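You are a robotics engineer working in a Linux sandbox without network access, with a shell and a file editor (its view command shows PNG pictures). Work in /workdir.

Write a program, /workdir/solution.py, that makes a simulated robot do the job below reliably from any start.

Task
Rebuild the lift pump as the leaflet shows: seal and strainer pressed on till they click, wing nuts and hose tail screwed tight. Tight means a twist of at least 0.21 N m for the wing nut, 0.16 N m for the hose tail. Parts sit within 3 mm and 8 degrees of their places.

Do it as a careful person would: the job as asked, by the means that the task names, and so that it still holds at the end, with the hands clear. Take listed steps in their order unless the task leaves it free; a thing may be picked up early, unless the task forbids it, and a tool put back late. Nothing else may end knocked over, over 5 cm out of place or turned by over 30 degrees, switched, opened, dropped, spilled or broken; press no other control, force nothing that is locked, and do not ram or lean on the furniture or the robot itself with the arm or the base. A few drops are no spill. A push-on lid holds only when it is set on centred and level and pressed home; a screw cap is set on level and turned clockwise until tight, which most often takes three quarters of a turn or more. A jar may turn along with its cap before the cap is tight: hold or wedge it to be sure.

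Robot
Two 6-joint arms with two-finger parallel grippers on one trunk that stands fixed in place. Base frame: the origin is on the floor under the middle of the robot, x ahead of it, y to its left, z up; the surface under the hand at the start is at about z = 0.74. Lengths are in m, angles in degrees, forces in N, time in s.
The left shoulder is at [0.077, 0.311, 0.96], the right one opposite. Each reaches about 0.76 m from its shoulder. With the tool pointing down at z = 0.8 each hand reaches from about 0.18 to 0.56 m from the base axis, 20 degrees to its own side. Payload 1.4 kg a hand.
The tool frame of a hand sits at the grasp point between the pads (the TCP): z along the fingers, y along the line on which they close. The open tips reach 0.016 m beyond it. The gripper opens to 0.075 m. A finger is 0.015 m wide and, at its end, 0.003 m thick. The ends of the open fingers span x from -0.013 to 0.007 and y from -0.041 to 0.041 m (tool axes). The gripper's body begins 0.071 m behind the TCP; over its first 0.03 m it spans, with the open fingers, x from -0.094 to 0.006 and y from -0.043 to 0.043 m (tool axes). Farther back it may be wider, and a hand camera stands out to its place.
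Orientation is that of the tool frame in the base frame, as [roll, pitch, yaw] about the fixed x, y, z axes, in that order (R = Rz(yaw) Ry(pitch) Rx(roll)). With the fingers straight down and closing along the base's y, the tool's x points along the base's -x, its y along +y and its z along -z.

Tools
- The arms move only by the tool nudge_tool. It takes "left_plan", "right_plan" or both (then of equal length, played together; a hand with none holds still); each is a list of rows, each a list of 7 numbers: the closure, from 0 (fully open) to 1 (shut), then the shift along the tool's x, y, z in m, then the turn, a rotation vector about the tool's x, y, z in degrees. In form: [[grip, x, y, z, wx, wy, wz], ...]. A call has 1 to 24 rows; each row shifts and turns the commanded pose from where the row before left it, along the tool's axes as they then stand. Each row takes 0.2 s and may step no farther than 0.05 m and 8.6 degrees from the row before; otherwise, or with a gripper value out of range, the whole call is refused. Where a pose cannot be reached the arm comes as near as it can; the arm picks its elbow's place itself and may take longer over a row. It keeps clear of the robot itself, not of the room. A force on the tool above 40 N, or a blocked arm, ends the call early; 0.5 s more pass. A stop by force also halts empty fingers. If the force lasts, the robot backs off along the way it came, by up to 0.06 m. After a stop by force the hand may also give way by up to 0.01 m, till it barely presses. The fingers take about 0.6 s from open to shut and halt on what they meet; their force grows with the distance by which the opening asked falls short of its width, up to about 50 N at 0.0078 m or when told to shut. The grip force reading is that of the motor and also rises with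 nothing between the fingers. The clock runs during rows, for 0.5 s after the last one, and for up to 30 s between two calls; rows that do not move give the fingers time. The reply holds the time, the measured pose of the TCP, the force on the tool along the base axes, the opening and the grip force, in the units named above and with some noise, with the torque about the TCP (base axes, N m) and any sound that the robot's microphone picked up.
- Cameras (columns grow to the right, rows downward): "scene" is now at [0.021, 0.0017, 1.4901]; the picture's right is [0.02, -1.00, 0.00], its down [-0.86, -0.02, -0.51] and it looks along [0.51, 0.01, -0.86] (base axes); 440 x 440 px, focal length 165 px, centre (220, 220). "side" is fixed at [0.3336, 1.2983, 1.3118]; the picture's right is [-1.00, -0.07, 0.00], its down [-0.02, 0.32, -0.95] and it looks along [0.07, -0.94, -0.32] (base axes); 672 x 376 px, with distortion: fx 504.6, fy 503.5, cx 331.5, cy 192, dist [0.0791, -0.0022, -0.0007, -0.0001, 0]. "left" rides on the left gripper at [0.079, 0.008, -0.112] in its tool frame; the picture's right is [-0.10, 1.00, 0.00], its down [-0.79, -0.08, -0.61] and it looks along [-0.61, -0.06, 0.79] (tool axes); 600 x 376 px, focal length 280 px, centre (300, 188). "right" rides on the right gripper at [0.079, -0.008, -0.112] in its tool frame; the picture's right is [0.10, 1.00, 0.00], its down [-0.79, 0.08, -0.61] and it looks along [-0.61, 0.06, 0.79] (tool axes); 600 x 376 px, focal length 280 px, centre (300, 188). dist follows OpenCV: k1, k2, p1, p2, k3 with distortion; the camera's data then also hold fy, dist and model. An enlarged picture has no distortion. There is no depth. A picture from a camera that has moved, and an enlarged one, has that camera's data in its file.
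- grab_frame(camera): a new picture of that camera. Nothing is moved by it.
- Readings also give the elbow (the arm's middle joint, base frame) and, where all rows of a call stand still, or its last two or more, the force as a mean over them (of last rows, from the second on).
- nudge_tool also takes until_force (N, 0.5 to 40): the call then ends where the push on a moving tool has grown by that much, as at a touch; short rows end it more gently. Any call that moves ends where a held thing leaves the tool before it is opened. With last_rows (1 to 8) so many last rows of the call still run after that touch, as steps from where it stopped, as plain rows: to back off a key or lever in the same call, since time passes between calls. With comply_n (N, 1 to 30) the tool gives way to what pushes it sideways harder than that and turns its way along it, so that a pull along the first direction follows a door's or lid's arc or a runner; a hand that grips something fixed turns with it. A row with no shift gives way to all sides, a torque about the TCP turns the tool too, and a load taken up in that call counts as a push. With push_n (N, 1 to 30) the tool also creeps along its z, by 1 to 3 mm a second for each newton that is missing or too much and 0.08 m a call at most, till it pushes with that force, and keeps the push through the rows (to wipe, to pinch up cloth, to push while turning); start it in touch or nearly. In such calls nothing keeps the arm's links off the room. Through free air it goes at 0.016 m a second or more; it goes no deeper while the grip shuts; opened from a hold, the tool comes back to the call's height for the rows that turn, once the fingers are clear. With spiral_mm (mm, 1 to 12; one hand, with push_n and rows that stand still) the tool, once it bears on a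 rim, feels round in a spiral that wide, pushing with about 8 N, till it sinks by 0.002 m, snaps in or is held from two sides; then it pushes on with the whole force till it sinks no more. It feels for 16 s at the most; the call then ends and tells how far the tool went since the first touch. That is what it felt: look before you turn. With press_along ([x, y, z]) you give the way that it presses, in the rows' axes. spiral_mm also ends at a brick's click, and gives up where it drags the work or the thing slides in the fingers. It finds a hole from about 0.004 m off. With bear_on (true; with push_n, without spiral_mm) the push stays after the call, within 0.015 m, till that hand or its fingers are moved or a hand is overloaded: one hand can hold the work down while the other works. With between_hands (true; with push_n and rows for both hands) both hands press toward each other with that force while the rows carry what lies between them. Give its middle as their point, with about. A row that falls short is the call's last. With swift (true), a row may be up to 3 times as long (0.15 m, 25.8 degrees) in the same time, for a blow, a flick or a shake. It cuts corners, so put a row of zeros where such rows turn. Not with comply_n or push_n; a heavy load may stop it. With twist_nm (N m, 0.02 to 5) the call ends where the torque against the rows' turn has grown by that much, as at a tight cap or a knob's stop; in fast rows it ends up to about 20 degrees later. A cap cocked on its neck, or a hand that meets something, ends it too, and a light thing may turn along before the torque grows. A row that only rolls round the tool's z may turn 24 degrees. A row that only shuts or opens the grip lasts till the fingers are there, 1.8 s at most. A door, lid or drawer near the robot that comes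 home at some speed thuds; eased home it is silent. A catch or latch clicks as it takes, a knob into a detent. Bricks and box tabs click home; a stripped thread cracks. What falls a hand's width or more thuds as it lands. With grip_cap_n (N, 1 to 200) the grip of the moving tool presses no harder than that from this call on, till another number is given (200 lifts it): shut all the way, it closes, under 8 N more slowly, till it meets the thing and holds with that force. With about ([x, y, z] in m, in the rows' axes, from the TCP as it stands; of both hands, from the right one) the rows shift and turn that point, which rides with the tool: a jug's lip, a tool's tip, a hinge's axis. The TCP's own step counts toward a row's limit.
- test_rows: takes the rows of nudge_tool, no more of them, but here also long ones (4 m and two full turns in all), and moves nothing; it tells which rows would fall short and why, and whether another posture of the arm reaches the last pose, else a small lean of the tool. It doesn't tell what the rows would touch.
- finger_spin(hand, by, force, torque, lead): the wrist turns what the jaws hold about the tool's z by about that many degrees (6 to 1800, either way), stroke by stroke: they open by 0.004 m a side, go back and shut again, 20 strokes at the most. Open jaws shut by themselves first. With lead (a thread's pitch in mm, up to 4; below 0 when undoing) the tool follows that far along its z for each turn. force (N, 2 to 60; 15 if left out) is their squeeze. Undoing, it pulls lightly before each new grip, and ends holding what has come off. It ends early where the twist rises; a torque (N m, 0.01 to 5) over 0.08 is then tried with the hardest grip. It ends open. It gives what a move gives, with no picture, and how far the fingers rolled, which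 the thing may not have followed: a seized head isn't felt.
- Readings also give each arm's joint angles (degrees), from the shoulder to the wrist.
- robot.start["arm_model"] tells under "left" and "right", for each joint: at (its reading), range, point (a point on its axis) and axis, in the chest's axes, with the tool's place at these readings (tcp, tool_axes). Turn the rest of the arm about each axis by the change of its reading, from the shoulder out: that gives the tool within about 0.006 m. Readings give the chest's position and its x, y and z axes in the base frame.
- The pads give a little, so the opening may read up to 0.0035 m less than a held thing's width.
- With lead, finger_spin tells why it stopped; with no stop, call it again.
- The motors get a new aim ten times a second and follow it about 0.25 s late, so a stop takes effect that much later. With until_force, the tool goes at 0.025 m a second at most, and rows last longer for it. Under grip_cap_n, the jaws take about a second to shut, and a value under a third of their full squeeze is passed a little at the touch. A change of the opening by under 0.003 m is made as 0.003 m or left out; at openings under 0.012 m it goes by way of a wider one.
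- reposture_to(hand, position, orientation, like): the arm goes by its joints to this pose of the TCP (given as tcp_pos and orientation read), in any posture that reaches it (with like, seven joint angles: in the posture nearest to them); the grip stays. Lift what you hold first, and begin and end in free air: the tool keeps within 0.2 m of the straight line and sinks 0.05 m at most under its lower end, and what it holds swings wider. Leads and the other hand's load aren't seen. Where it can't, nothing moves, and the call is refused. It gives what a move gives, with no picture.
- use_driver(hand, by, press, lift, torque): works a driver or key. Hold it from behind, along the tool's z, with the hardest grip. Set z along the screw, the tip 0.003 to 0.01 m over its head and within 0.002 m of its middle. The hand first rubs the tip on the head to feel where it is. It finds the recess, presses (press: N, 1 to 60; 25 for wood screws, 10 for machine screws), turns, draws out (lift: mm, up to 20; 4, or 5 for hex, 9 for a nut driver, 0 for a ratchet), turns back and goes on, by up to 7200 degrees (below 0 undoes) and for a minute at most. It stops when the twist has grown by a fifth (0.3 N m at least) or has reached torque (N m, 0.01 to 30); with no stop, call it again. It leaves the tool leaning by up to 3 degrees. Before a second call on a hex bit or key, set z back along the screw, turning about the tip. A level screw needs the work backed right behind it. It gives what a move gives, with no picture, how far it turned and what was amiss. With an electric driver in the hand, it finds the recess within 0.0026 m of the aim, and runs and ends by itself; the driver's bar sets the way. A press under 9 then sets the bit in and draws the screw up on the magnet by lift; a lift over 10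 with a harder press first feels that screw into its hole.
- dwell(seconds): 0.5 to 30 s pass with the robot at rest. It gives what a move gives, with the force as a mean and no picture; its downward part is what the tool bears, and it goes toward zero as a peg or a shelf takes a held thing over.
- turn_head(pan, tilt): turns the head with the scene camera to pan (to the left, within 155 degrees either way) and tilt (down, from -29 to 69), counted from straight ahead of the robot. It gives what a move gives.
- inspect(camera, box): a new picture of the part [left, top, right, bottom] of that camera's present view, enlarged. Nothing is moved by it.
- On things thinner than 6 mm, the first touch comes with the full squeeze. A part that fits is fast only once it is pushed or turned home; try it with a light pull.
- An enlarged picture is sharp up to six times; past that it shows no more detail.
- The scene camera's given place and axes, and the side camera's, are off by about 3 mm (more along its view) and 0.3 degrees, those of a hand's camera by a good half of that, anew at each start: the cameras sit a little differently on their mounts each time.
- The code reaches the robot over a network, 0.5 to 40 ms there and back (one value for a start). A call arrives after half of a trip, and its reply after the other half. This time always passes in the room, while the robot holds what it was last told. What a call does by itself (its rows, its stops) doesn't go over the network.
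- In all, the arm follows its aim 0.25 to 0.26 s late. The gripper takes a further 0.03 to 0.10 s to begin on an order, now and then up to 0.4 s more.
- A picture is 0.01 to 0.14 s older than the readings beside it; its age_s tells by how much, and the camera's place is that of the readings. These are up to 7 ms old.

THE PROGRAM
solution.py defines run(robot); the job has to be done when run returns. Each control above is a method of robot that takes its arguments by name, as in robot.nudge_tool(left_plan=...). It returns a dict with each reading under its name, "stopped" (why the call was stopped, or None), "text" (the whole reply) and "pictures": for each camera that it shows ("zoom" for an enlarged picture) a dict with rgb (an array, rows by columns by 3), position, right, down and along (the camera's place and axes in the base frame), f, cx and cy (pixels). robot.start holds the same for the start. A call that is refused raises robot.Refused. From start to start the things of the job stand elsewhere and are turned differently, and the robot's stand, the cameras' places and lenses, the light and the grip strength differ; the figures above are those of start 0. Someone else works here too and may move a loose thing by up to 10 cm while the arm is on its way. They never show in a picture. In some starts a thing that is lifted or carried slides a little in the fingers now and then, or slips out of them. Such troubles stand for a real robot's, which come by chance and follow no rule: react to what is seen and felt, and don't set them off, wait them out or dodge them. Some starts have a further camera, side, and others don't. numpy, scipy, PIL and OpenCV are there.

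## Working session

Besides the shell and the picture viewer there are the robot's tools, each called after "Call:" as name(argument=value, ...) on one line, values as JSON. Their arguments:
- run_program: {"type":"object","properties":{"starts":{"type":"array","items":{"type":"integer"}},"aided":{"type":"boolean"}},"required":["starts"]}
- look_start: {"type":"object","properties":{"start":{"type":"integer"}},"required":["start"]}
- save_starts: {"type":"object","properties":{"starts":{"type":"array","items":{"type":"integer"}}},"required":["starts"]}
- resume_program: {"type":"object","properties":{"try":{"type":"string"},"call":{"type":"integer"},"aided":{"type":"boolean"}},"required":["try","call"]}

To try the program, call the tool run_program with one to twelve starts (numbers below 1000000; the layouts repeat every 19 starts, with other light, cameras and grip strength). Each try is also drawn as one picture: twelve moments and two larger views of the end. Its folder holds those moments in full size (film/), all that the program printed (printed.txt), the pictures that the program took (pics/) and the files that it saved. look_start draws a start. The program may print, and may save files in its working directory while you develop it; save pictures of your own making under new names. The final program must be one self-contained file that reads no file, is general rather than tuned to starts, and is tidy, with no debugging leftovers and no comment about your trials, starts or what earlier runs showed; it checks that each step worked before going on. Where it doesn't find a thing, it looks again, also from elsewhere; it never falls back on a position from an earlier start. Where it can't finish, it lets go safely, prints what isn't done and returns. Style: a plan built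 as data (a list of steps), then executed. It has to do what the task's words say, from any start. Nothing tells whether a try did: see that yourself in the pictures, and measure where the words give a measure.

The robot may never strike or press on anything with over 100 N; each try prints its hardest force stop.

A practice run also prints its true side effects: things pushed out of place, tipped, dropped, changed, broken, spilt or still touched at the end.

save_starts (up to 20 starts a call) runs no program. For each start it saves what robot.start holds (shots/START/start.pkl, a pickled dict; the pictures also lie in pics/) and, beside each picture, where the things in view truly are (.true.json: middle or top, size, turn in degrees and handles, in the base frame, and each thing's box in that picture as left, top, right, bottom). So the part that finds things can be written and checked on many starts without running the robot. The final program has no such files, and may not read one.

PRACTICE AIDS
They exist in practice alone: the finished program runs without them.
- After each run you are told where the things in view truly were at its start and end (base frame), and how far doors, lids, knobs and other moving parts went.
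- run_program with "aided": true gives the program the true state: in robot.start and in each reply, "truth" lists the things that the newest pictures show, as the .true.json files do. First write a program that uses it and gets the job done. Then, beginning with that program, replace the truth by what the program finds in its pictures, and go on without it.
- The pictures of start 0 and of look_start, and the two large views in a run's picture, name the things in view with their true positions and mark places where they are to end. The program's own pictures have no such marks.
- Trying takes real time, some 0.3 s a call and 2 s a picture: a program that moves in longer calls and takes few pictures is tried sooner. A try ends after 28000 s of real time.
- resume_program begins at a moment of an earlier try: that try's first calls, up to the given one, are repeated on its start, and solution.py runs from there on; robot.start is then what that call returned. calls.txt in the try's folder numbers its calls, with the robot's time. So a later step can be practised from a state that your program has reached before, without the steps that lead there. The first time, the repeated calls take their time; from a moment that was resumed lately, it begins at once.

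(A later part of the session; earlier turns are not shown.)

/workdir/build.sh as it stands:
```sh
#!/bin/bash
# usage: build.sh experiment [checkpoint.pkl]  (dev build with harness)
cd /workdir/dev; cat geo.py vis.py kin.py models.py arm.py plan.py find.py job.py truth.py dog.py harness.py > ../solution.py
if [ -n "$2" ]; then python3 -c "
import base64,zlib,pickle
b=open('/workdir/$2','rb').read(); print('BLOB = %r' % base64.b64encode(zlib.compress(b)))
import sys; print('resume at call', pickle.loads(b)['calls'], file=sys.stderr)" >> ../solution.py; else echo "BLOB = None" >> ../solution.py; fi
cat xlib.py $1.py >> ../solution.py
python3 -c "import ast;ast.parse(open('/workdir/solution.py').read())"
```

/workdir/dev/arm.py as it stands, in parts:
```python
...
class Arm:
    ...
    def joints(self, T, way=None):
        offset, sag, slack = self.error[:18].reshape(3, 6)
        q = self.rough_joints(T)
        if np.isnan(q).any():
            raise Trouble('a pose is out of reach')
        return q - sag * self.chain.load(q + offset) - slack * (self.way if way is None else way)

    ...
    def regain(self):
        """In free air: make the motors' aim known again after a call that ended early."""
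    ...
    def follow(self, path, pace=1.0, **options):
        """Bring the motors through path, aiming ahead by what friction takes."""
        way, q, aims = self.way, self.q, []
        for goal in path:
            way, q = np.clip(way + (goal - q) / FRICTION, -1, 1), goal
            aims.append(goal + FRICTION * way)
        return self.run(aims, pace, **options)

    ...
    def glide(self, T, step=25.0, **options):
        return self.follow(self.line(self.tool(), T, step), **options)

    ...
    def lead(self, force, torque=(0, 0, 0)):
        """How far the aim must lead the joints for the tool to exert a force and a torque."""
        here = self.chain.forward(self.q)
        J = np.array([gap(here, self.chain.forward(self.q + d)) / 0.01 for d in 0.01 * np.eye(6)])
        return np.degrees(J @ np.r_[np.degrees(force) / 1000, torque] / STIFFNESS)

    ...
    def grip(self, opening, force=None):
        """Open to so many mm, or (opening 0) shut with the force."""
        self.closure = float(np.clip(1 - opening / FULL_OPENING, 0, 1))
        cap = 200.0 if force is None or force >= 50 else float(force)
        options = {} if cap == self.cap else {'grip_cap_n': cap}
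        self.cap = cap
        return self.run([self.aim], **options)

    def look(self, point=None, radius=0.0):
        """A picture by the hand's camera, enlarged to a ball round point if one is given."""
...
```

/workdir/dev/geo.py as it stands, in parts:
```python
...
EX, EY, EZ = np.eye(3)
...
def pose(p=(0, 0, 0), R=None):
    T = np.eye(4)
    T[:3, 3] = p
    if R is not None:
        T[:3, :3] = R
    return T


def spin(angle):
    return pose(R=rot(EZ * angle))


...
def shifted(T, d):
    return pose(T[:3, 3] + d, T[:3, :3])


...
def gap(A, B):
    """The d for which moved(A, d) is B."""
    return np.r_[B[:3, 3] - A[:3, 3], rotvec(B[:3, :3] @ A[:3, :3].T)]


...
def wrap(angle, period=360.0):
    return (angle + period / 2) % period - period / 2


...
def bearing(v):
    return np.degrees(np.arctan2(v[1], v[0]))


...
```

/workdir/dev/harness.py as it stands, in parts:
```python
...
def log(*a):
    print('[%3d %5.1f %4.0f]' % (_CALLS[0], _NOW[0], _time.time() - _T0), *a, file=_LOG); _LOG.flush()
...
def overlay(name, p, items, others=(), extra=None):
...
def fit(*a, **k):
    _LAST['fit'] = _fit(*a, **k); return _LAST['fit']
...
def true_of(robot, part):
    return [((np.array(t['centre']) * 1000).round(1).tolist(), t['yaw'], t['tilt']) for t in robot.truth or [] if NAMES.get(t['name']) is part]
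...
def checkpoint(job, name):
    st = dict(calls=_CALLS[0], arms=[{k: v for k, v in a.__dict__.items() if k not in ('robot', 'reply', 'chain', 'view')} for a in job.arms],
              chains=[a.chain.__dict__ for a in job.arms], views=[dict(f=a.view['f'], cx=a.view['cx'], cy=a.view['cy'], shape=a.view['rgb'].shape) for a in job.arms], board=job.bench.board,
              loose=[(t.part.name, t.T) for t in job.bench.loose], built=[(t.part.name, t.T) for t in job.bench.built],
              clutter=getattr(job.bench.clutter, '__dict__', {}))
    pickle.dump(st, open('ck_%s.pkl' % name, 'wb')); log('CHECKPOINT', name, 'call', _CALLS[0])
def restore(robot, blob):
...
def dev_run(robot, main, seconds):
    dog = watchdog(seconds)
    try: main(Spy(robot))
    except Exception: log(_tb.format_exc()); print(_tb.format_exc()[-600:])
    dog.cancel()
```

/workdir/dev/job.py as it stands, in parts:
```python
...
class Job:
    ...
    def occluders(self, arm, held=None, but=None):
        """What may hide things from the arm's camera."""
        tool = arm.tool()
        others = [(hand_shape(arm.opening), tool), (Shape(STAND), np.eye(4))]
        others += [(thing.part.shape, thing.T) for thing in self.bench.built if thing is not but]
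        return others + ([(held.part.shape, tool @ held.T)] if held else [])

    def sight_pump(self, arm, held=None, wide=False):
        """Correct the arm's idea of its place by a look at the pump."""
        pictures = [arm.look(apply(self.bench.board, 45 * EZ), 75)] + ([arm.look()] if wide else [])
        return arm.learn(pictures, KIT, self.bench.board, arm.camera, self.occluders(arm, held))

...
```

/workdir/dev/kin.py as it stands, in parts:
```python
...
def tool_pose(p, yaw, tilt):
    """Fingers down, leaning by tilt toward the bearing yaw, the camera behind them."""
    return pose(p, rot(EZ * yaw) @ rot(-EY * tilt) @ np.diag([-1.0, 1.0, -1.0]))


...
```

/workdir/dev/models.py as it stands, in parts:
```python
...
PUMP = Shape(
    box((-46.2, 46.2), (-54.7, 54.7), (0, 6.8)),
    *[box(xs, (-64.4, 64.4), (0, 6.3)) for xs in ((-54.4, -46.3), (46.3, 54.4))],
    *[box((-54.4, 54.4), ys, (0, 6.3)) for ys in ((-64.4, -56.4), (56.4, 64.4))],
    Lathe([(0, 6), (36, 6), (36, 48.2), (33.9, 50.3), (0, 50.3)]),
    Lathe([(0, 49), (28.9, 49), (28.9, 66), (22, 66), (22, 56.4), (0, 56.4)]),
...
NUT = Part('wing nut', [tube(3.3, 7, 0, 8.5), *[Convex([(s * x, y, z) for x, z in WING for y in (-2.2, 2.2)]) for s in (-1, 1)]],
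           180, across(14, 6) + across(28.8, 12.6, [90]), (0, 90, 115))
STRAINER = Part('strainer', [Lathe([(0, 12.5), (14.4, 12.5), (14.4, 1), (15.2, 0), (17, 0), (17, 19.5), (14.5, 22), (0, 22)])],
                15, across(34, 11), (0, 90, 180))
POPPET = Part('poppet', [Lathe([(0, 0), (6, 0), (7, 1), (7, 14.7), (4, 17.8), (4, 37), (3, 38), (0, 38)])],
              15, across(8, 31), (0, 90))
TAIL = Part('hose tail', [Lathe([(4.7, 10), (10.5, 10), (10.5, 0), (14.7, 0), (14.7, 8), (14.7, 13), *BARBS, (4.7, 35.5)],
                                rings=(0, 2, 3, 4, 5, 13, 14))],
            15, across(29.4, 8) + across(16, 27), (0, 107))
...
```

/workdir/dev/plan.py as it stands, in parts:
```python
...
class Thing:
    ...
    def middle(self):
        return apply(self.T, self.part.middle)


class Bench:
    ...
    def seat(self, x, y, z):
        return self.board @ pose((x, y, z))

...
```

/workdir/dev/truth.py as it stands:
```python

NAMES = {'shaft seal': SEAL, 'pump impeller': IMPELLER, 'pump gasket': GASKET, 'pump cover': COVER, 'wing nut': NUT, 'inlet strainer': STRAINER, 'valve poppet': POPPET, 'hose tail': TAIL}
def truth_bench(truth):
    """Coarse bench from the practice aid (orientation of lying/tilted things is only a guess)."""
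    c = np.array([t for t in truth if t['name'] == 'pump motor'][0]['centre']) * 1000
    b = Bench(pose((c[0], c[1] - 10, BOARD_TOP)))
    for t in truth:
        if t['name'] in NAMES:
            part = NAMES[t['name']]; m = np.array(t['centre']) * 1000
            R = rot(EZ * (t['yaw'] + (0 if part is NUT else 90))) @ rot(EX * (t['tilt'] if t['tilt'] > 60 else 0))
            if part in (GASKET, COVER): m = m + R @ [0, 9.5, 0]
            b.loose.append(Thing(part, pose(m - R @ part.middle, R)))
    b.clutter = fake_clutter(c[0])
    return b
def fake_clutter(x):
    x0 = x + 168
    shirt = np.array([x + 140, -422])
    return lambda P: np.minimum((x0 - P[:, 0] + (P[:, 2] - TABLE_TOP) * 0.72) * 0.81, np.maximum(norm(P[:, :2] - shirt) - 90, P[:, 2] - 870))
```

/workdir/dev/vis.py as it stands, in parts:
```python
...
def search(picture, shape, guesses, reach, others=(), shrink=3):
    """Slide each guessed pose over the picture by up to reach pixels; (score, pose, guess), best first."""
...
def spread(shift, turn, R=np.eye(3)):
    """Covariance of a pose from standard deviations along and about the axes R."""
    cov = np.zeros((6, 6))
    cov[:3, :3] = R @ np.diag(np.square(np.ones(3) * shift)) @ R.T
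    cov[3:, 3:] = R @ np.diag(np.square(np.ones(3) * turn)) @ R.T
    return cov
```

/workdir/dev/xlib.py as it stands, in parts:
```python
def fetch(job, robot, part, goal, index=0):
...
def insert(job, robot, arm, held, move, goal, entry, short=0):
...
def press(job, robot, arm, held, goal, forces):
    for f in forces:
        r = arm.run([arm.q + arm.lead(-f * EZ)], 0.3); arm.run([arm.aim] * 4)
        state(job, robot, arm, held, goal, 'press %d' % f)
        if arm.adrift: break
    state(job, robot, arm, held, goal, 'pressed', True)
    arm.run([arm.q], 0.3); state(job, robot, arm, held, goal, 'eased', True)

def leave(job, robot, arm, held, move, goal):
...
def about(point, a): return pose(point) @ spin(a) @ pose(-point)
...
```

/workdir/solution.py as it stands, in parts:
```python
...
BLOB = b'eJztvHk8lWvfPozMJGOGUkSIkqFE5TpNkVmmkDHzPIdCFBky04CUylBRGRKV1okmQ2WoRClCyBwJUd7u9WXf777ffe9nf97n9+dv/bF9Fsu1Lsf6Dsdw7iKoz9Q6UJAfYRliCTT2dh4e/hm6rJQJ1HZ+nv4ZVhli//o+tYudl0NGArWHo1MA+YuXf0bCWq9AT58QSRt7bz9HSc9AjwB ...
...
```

View /workdir/pics/m.png

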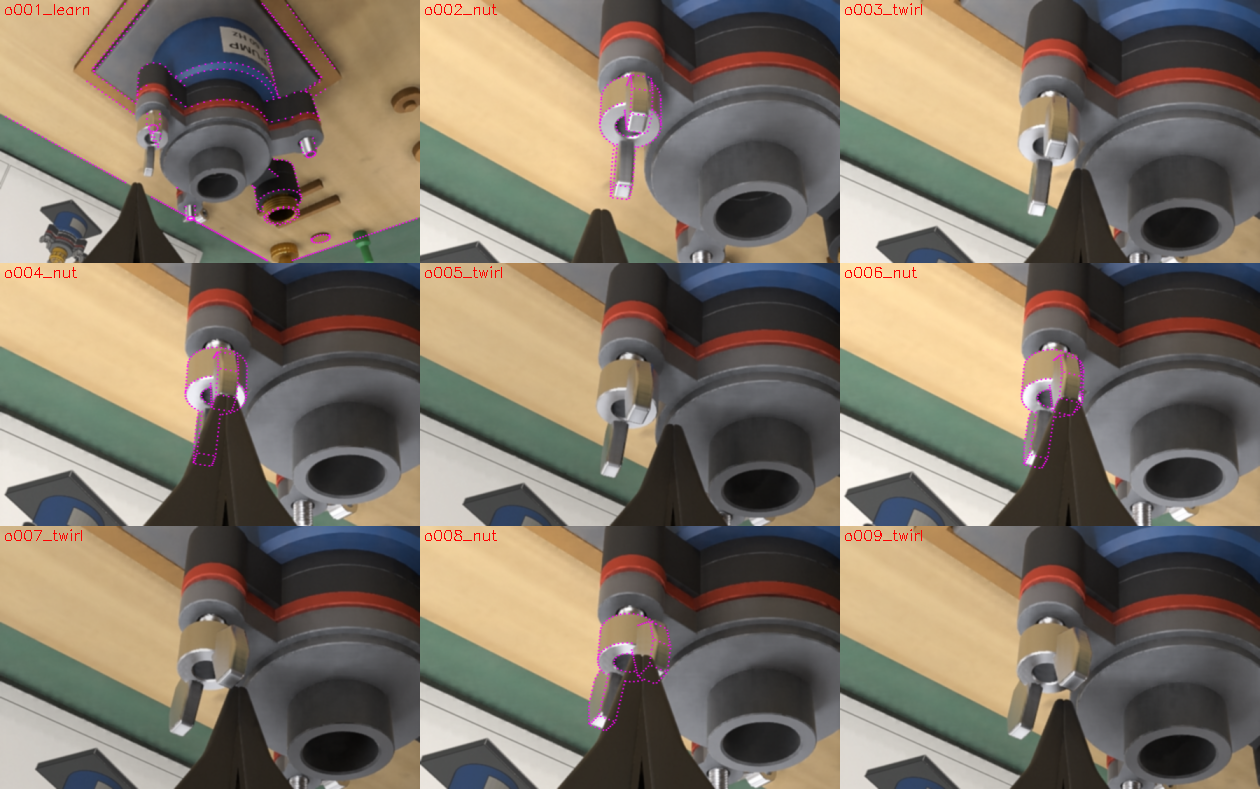

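```bash
cd /workdir; cut -c1-250 runs/016_start6/log.txt | sed -n 1,60p; ls runs/016_start6/*.png | head -40
```

```text
[242 217.6    1] PLAN wing nut right p [ 528.  -108.1  759.9] yaw 1 tilt 20 -> p [395.  -29.  850.9] yaw 90 tilt 20 28.8 6.3
[244 219.6    3]  sight wing nut True share 0.39 [  0.32   0.6    1.14   1.02   0.21 179.82] mid [ 533.43 -107.38  750.14] tilt 1 o001_sightwingnut
[244 219.6    3]   truth [([507.0, 138.0, 761.0], 91.0, 90), ([533.0, -108.0, 749.0], -89.0, 0), ([233.0, -224.0, 747.0], -63.0, 90)]
[249 225.9    9]  sight wing nut True share 0.38 [ 0.15 -0.97  0.38  0.02 -1.39 -2.1 ] mid [ 533.35 -108.35  750.52] tilt 1 o002_sightwingnut
[252 228.4   13]  held wing nut True share 0.45 [-0.86  0.04 -0.04  1.09 -1.15  2.15] at [ 1.45  0.04 20.8 ] open 28.6 o003_heldwingnut
[252 228.4   13]   truth [([507.0, 138.0, 761.0], 91.0, 90), ([532.0, -107.0, 793.0], -89.0, 1), ([233.0, -224.0, 747.0], -63.0, 90)] est [ 531.57 -105.72  793.91]
[254 232.7   19]  learn right True [ 0.23  0.2  -0.2   0.02 -0.01  0.01] mount [-1.75  2.32  0.9 ] o004_learn
[255 232.7   20]  held wing nut True share 0.43 [-0.    0.02  0.06 -0.44  0.36 -0.76] at [ 1.45  0.06 20.85] open 28.6 o005_heldwingnut
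[257 233.7   22]  learn right True [ 0.09 -0.06  0.17 -0.    0.01 -0.02] mount [-1.75  2.32  0.89] o006_learn
[263 243.0   56]   settle [ 0.36  0.71 -0.34 -0.3   0.09  0.16] [-0.03  0.25 -0.4  -0.4   0.08 -0.19]
[264 243.0   56]   snap o007_above
[264 243.0   56]    above part-goal [ 0.45 -1.65 11.19] lag [ 0.39  0.67 -0.71  0.35  0.48  0.25] F [1.1, 0.8, -0.4] [-0.01, 0.0, -0.03] open 28.4 [([507.0, 138.0, 761.0], 91.0, 90), ([395.0, -25.0, 848.0], 34.0, 5), ([233.0, -224.0, 747.0], -63.0, 9
[266 244.0   64]   snap o008_down
[266 244.0   64]    down part-goal [ 0.41 -1.6  10.1 ] lag [ 0.38  0.77 -0.43 -0.03  0.49  0.19] F [0.1, -1.0, 2.6] [0.0, 0.06, 0.04] open 28.4 [([507.0, 138.0, 761.0], 91.0, 90), ([395.0, -25.0, 847.0], 34.0, 5), ([233.0, -224.0, 747.0], -63.0, 90)]
[268 245.0   71]   snap o009_down
[268 245.0   71]    down part-goal [ 0.14 -1.48  9.81] lag [ 0.29  0.92 -0.03 -0.58  0.34  0.13] F [-3.0, -3.1, 3.2] [0.05, 0.07, -0.06] open 28.4 [([507.0, 138.0, 761.0], 91.0, 90), ([395.0, -25.0, 847.0], 34.0, 5), ([233.0, -224.0, 747.0], -63.0, 9
[270 245.9   78]   snap o010_down
[270 245.9   78]    down part-goal [ 0.34 -1.46  9.94] lag [ 0.33  1.1   0.39 -1.14  0.41  0.1 ] F [0.3, 0.9, 4.6] [0.01, 0.07, 0.03] open 28.4 [([507.0, 138.0, 761.0], 91.0, 90), ([395.0, -25.0, 847.0], 34.0, 5), ([233.0, -224.0, 747.0], -63.0, 90)]
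[272 246.9   85]   snap o011_down
[272 246.9   85]    down part-goal [ 0.16 -1.25  9.74] lag [ 0.3   1.25  0.78 -1.68  0.41  0.04] F [0.8, -0.5, 5.6] [0.01, 0.08, 0.04] open 28.4 [([507.0, 138.0, 761.0], 91.0, 90), ([395.0, -25.0, 847.0], 34.0, 5), ([233.0, -224.0, 747.0], -63.0, 90)
[272 246.9   85] CHECKPOINT nut_on call 272
[273 248.5   96]   turn -30 off [-0.98 -0.8  10.13 -0.12 -0.24 -0.09] lag [0.07 0.85 0.07 0.13 0.14 0.07] F [2.7, 0.6, 3.2] [0.0, 0.09, 0.05] open 28.4 z 106.8
[274 250.0  106]   turn -60 off [-1.29 -0.36 10.09 -0.42  0.01 -0.18] lag [-0.06  0.39  0.64 -0.26 -0.05 -0.06] F [1.6, -0.1, 2.3] [0.03, 0.09, 0.04] open 28.4 z 106.8
[275 251.5  116]   turn -90 off [-1.06 -0.24  9.77 -0.11  0.16  0.06] lag [ 0.09  0.36  0.62 -0.06  0.33  0.21] F [0.0, -0.3, 0.4] [0.04, 0.02, 0.02] open 28.4 z 106.4
[276 253.1  126]   turn -120 off [-0.93  0.29 10.02 -0.15 -0.15 -0.18] lag [-0.05  1.04  0.06  0.5  -0.07 -0.11] F [-2.9, -3.5, 1.0] [0.05, -0.02, 0.06] open 28.4 z 106.7
[277 254.6  136]   turn -150 off [-0.7   0.48 10.13  0.06 -0.17  0.27] lag [ 0.02  1.23 -0.15  0.81  0.11  0.36] F [-1.3, -1.8, 1.2] [0.08, -0.02, 0.05] open 28.4 z 106.8
[278 256.1  147]   turn -180 off [-0.57 -0.09  9.96  0.13 -0.34  0.15] lag [ 0.03  1.46 -0.64  1.08 -0.01  0.26] F [-1.4, -2.4, 0.9] [0.01, -0.03, 0.04] open 28.4 z 106.6
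[279 256.1  147]   snap o012_stroke
[279 256.1  147] [([507.0, 138.0, 761.0], 91.0, 90), ([395.0, -24.0, 847.0], -146.0, 4), ([233.0, -224.0, 747.0], -63.0, 90)]
[283 263.1  159]   nut [-0.56 -0.    9.51 -0.22 -0.4   1.98] 0.12852418260169138 o013_nut [([507.0, 138.0, 761.0], 91.0, 90), ([395.0, -24.0, 846.0], -146.0, 0), ([233.0, -224.0, 747.0], -63.0, 90)]
[286 267.7  179]   turn -30 off [-0.39 -1.3   8.43 -0.13 -0.14 -0.06] lag [0.18 0.66 0.11 0.14 0.19 0.22] F [3.1, 0.9, 2.7] [-0.04, 0.2, 0.04] open 28.4 z 105.1
[287 269.2  189]   turn -60 off [-0.79 -1.36  8.5  -0.24 -0.07  0.02] lag [ 0.14  0.57  0.35 -0.04  0.15  0.3 ] F [5.4, 2.3, 1.5] [-0.08, 0.08, 0.06] open 28.4 z 105.2
[288 270.8  200]   turn -90 off [-1.35 -0.95  7.78 -0.26  0.05 -0.2 ] lag [ 0.06  0.46  0.37  0.08  0.06 -0.01] F [0.3, -1.9, 1.3] [0.11, 0.03, 0.05] open 28.4 z 104.5
[289 272.3  211]   turn -120 off [-1.5  -0.62  8.32  0.01  0.17  0.18] lag [ 0.13  1.19 -0.09  0.44  0.4   0.34] F [-2.6, -2.5, 1.2] [-0.01, -0.04, 0.07] open 28.4 z 105.0
[290 273.9  222]   turn -150 off [-1.37  0.27  8.04 -0.12  0.35  0.13] lag [0.06 0.86 0.39 0.08 0.32 0.23] F [-4.4, -5.5, 1.1] [0.35, -0.06, 0.1] open 28.4 z 104.7
[291 275.5  233]   turn -180 off [-0.35 -1.19  8.17 -0.2   0.12 -0.05] lag [0.21 1.03 0.16 0.11 0.06 0.23] F [1.3, 1.6, 1.8] [0.0, -0.01, 0.09] open 28.4 z 104.8
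[292 275.5  233]   snap o014_stroke
[292 275.5  233] [([507.0, 138.0, 761.0], 91.0, 90), ([395.0, -24.0, 846.0], 35.0, 0), ([233.0, -224.0, 747.0], -63.0, 90)]
[296 282.5  245]   nut [-0.13 -0.1   7.91 -0.52 -0.28 -0.31] 0.3802887360216454 o015_nut [([507.0, 138.0, 761.0], 91.0, 90), ([395.0, -24.0, 846.0], 35.0, 0), ([233.0, -224.0, 747.0], -63.0, 90)]
[299 286.6  261]   turn -30 off [-0.68 -0.11  7.12 -0.14 -0.05 -0.23] lag [ 0.04  0.52  0.36  0.04  0.19 -0.1 ] F [3.3, 2.0, 1.6] [-0.01, 0.11, 0.09] open 28.6 z 103.8
[300 288.1  271]   turn -60 off [-0.37 -0.38  6.89  0.2  -0.06  0.19] lag [0.21 0.57 0.24 0.32 0.56 0.43] F [2.2, 0.0, 1.2] [0.03, 0.12, 0.07] open 28.6 z 103.6
[301 289.6  281]   turn -90 off [-0.54 -0.36  6.86  0.28 -0.05  0.23] lag [0.22 0.65 0.17 0.52 0.6  0.44] F [2.5, 1.5, 2.0] [-0.12, -0.07, 0.09] open 28.6 z 103.5
[302 291.1  291]   turn -120 off [-0.3  -0.52  7.32  0.01  0.17  0.18] lag [0.23 0.98 0.22 0.37 0.44 0.43] F [-1.0, -2.2, 1.3] [0.1, -0.08, 0.09] open 28.6 z 104.0
[303 292.7  302]   turn -150 off [-0.57 -0.43  7.05  0.06  0.05  0.03] lag [ 0.17  1.14 -0.1   0.64  0.26  0.25] F [-2.0, -1.7, 0.2] [0.12, -0.02, 0.1] open 28.6 z 103.7
[304 294.2  313]   turn -180 off [-1.14 -1.39  7.18 -0.15  0.05  0.08] lag [ 0.16  1.31 -0.32  0.44  0.04  0.31] F [1.1, 1.6, 1.7] [-0.01, -0.02, 0.09] open 28.6 z 103.8
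[305 294.2  314]   snap o016_stroke
[305 294.2  314] [([507.0, 138.0, 761.0], 91.0, 90), ([395.0, -24.0, 845.0], -146.0, 0), ([233.0, -224.0, 747.0], -63.0, 90)]
[309 301.3  326]   nut [-0.37 -0.79  5.73  0.44  0.29 -0.96] 0.40081358297589215 o017_nut [([507.0, 138.0, 761.0], 91.0, 90), ([395.0, -24.0, 845.0], -146.0, 0), ([233.0, -224.0, 747.0], -63.0, 90)]
[312 305.4  344]   turn -30 off [-0.47 -0.41  5.43 -0.02 -0.23  0.21] lag [0.1  0.69 0.2  0.1  0.26 0.4 ] F [3.8, 1.5, 2.3] [-0.03, 0.18, 0.05] open 28.6 z 102.1
[313 306.9  354]   turn -60 off [-0.46 -0.28  5.59 -0.01 -0.28  0.49] lag [0.08 0.62 0.27 0.25 0.33 0.68] F [6.6, 3.1, 1.7] [0.05, 0.29, 0.07] open 28.6 z 102.3
[314 308.5  364]   turn -90 off [-0.82 -0.66  5.18 -0.14 -0.11  0.5 ] lag [0.09 0.52 0.32 0.29 0.29 0.69] F [2.6, 1.0, 1.1] [-0.04, -0.03, 0.06] open 28.6 z 101.8
[315 310.0  374]   turn -120 off [-0.49 -0.53  5.73 -0.08  0.06  0.15] lag [0.16 1.04 0.14 0.4  0.27 0.37] F [2.2, 2.4, -0.5] [-0.06, -0.02, 0.08] open 28.6 z 102.4
[316 311.5  384]   turn -150 off [-1.06 -0.34  5.45 -0.03  0.09  0.1 ] lag [ 0.11  1.13 -0.08  0.54  0.21  0.26] F [-1.9, -2.3, 0.5] [0.1, -0.02, 0.1] open 28.6 z 102.1
[317 313.1  394]   turn -180 off [-0.73 -1.2   5.27 -0.04 -0.11 -0.05] lag [ 0.17  1.36 -0.48  0.69  0.02  0.17] F [-0.5, -2.8, 1.3] [-0.05, -0.02, 0.1] open 28.6 z 101.9
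[318 313.1  394]   snap o018_stroke
[318 313.1  394] [([507.0, 138.0, 761.0], 91.0, 90), ([395.0, -24.0, 845.0], 34.0, 0), ([233.0, -224.0, 747.0], -63.0, 90)]
[322 320.2  407]   nut [-0.69 -0.44  5.24  0.4   0.36 -0.94] 0.41970593194484423 o019_nut [([507.0, 138.0, 761.0], 91.0, 90), ([395.0, -24.0, 845.0], 34.0, 0), ([233.0, -224.0, 747.0], -63.0, 90)]
[325 324.2  422]   turn -30 off [-0.57 -0.71  5.62  0.16 -0.02  0.17] lag [0.23 0.67 0.15 0.1  0.56 0.46] F [3.8, 1.9, 1.4] [-0.07, 0.15, 0.09] open 28.6 z 102.3
[326 325.8  432]   turn -60 off [-0.46 -0.78  5.09  0.15  0.06  0.32] lag [0.27 0.49 0.31 0.17 0.66 0.6 ] F [-0.3, 0.2, 1.1] [-0.04, -0.15, 0.03] open 28.6 z 101.8
[327 327.3  442]   turn -90 off [-0.43 -0.87  5.27  0.09  0.06  0.4 ] lag [0.26 0.54 0.42 0.17 0.59 0.66] F [1.5, 1.3, 1.1] [0.01, -0.04, 0.1] open 28.6 z 101.9
runs/016_start6/film.png
runs/016_start6/o001_sightwingnut.png
runs/016_start6/o002_sightwingnut.png
runs/016_start6/o003_heldwingnut.png
runs/016_start6/o004_learn.png
runs/016_start6/o005_heldwingnut.png
runs/016_start6/o006_learn.png
runs/016_start6/o007_above.png
runs/016_start6/o008_down.png
runs/016_start6/o009_down.png
runs/016_start6/o010_down.png
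runs/016_start6/o011_down.png
runs/016_start6/o012_stroke.png
runs/016_start6/o013_nut.png
runs/016_start6/o014_stroke.png
runs/016_start6/o015_nut.png
runs/016_start6/o016_stroke.png
runs/016_start6/o017_nut.png
runs/016_start6/o018_stroke.png
runs/016_start6/o019_nut.png
runs/016_start6/o020_stroke.png
runs/016_start6/o021_nut.png
runs/016_start6/o022_stroke.png
runs/016_start6/o023_nut.png
runs/016_start6/o024_stroke.png
runs/016_start6/o025_nut.png
runs/016_start6/o026_stroke.png
runs/016_start6/o027_nut.png
runs/016_start6/o028_stroke.png
runs/016_start6/o029_nut.png
runs/016_start6/o030_stroke.png
runs/016_start6/o031_nut.png
```

```bash
cd /workdir; cat > dev/x9.py <<'EOF'
def st(arm, axis, T, a, tag):
    r = arm.reply
    log('  ', tag, 'off', gap(about(axis, a) @ T, arm.tool()), 'lag', arm.aim - arm.q, 'F', r[arm.hand + '_wrist_force'], r[arm.hand + '_wrist_torque'], 'open %.1f' % arm.opening)
def see(job, robot, arm, part, goal, z):
    p = arm.look(goal[:3, 3] + (z + part.middle[2]) * EZ, part.radius + 12); guess = shifted(goal, z * EZ)
    others = job.occluders(arm) + ([(PUMP, job.bench.board)] if part is POPPET else [])
    f = search(p, part.shape, [guess @ spin(a) for a in range(0, part.period - 5, 10)], 40, others)[0]
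    r = fit([p], part.shape, f[1], f[2], spread((0.3, 0.3, 5), (0.5, 0.5, 10)), others)
    log('  see', part.name, gap(goal, r.T), '%.2f' % r.share, overlay('see', p, [(part.shape, r.T)]), true_of(robot, part))
    return r.T[2, 3] - goal[2, 3], bearing(r.T[:3, 0])
def ramp(job, robot, arm, axis, T, part, room):
    path = [arm.joints(about(axis, -b) @ T) for b in np.arange(4, room, 4)]
    r = arm.follow(path, twist_nm=0.15); a = gap(T, arm.tool())[5]; st(arm, axis, T, a, 'twist stop %.1f' % a)
    arm.look(axis + 10 * EZ, 30); log(true_of(robot, part)); arm.adrift = False
    for _ in range(22):
        a -= 3
        if a < -room: break
        r = arm.run([arm.joints(about(axis, a) @ T)]); st(arm, axis, T, a, 'turn %d' % a)
        if _ % 3 == 0: arm.look(axis + 10 * EZ, 30); log(true_of(robot, part), [t['yaw'] for t in robot.truth if 'board' in t['name']])
        if r['stopped'] or 'heard' in r or r[arm.hand + '_wrist_torque'][2] > 1.4: break
    arm.run([arm.q]); arm.grip(44); arm.regain(); arm.glide(shifted(arm.tool(), 45 * EZ))
def nut_part(job, robot):
    L, R = job.arms; bench = job.bench; arm = R; arm.cap = 15
    goal = bench.seat(0, -44, 76.5); axis = goal[:3, 3]
    arm.grip(44); arm.regain(); arm.glide(shifted(arm.tool(), 20 * EZ))
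    def tool(z, yaw): return tool_pose(axis + (z + 7) * EZ, yaw, 18) @ pose((-3.5, 0, -13))
    arm.glide(tool(20, 55), pace=2); job.sight_pump(arm)
    z, yaw = see(job, robot, arm, NUT, goal, 0); yaw = 55 + wrap(yaw - 55, 180)
    T = tool(0, yaw); arm.glide(shifted(T, 15 * EZ)); arm.glide(T); arm.grip(0, 50); st(arm, axis, T, 0, 'gripped')
    ramp(job, robot, arm, axis, T, NUT, yaw + 55)
    bench.built.append(Thing(NUT, goal))
def main(robot):
    job = restore(robot, BLOB); L, R = job.arms; bench = job.bench
    nut_part(job, robot); checkpoint(job, 'nut')
    goal = bench.seat(0, 0, 81)
    arm, held, move = fetch(job, robot, STRAINER, goal)
    insert(job, robot, arm, held, move, goal, 12.5)
    press(job, robot, arm, held, goal, (4, 8, 12, 16, 20, 25, 30))
    arm.regain(); leave(job, robot, arm, held, move, goal); checkpoint(job, 'strainer')
    goal = bench.seat(0, 62, 66)
    arm, held, move = fetch(job, robot, POPPET, goal)
    insert(job, robot, arm, held, move, goal, 18.1, 4)
    T = arm.tool(); arm.grip(22); arm.regain(); arm.glide(shifted(T, 30 * EZ)); job.sight_pump(arm)
    z, _ = see(job, robot, arm, POPPET, goal, -5); top = shifted(goal, z * EZ)
    bench.built.append(Thing(POPPET, top)); checkpoint(job, 'poppet')
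    goal = bench.seat(0, 62, 74); axis = goal[:3, 3]
    TAIL.grasps = [g for g in TAIL.grasps if g.width > 20]
    arm, held, move = fetch(job, robot, TAIL, goal)
    ahead = bearing(axis - arm.chain.base[:3, 3]); yaw0 = bearing(np.cross(move.end[:3, 1], EZ))
    move.end = about(axis, ahead + 88 - yaw0) @ move.end
    entry = max(top[2, 3] + 38 - goal[2, 3], 10.1)
    insert(job, robot, arm, held, move, goal, entry, 10)
    checkpoint(job, 'tail_on')
    T = arm.tool(); lead = arm.lead(-3 * EZ)
    arm.run([arm.joints(about(axis, b) @ T) + lead for b in np.linspace(0, -180, 10)], 2); st(arm, axis, T, -180, 'first')
    arm.look(axis + 10 * EZ, 30); log(true_of(robot, TAIL))
    z = 8
    def tool(z, a): return tool_pose(axis + (z + 7) * EZ, ahead + 90 + a, 15) @ pose((-1, 0, -11.5))
    def arc(z, a, b): return [arm.joints(tool(z, c)) for c in np.linspace(a, b, 10)]
    for k in range(14):
        arm.closure = 1 - 42 / 75; arm.run([arm.aim]); arm.follow(arc(z, -180, 0), 3)
        z, _ = see(job, robot, arm, TAIL, goal, z)
        arm.follow([arm.joints(tool(z, 0))]); arm.grip(0, 50); st(arm, axis, tool(z, 0), 0, 'gripped')
        r = arm.follow(arc(z, 0, -180)[1:], 2 if k < 20 else 1, twist_nm=0.1); st(arm, axis, tool(z, 0), -180, 'turned %d' % k)
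        if r['stopped']: break
    arm.adrift = False; arm.run([arm.q]); arm.grip(42); arm.regain(); arm.follow([arm.joints(tool(z, 0))], 2); checkpoint(job, 'tail_snug')
    z, _ = see(job, robot, arm, TAIL, goal, z); arm.glide(tool(z, -10)); arm.grip(0, 50)
    ramp(job, robot, arm, axis, tool(z, -10), TAIL, 150)
    see(job, robot, arm, TAIL, goal, z)
def run(robot): dev_run(robot, main, 1700)
EOF
./build.sh x9 runs/017_start6/ck_snug.pkl
```

```text
resume at call 305
```

Call:
resume_program(try="017_start6", call=305, aided=true)

```text
start 6: the program ran to its end; ended at 556 s after 215 calls; force stops 1, the hardest at 41 N; side effects: none; picture: runs/019_start6/film.png
truly, at the start (base frame, m): pump impeller middle [0.32, 0.2, 0.769], turned -90.0 degrees; pump gasket middle [0.43, 0.184, 0.764], turned -90.0 degrees; pump cover middle [0.354, -0.285, 0.762], turned -161.0 degrees; valve poppet middle [0.412, 0.297, 0.773], turned -99.0 degrees; shaft seal middle [0.32, 0.135, 0.765], turned -90.0 degrees; wing nut middle [0.507, 0.136, 0.761], turned 90.0 degrees; wing nut middle [0.533, -0.108, 0.749], turned -89.0 degrees; wing nut middle [0.233, -0.224, 0.747], turned -63.0 degrees; inlet strainer middle [0.239, -0.072, 0.751], turned -6.0 degrees; hose tail middle [0.488, 0.271, 0.772], turned -66.0 degrees; pump motor middle [0.395, 0.03, 0.797], turned -90.0 degrees; lift pump kit board middle [0.395, 0.02, 0.753], turned -90.0 degrees; lift pump leaflet middle [0.666, 0.012, 0.873], turned -91.0 degrees; orange t-shirt middle [0.534, -0.422, 0.777], its own corners (two of the hem, then the upper outer ends) [[0.462, -0.421, 0.741], [0.533, -0.408, 0.742], [0.586, -0.511, 0.741], [0.485, -0.348, 0.742]], the middle of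 its top edge [0.623, -0.433, 0.745], 18% lying open
truly, at the end (base frame, m): pump gasket middle [0.394, 0.009, 0.822], turned -91.0 degrees; pump cover middle [0.394, 0.009, 0.836], turned -90.0 degrees; valve poppet middle [0.395, 0.082, 0.833], turned -126.0 degrees; wing nut middle [0.507, 0.138, 0.761], turned 91.0 degrees; wing nut middle [0.395, -0.024, 0.84], turned 158.0 degrees; wing nut middle [0.233, -0.224, 0.747], turned -63.0 degrees; inlet strainer middle [0.394, 0.02, 0.849], turned 22.0 degrees; hose tail middle [0.395, 0.082, 0.848], turned -9.0 degrees; pump motor middle [0.395, 0.03, 0.797], turned -90.0 degrees; lift pump kit board middle [0.395, 0.02, 0.753], turned -90.0 degrees; lift pump leaflet middle [0.666, 0.012, 0.873], turned -91.0 degrees; orange t-shirt middle [0.534, -0.422, 0.777], its own corners (two of the hem, then the upper outer ends) [[0.462, -0.421, 0.741], [0.533, -0.408, 0.742], [0.586, -0.511, 0.741], [0.485, -0.348, 0.742]], the middle of its top edge [0.623, -0.433, 0.745], 18% lying open
```

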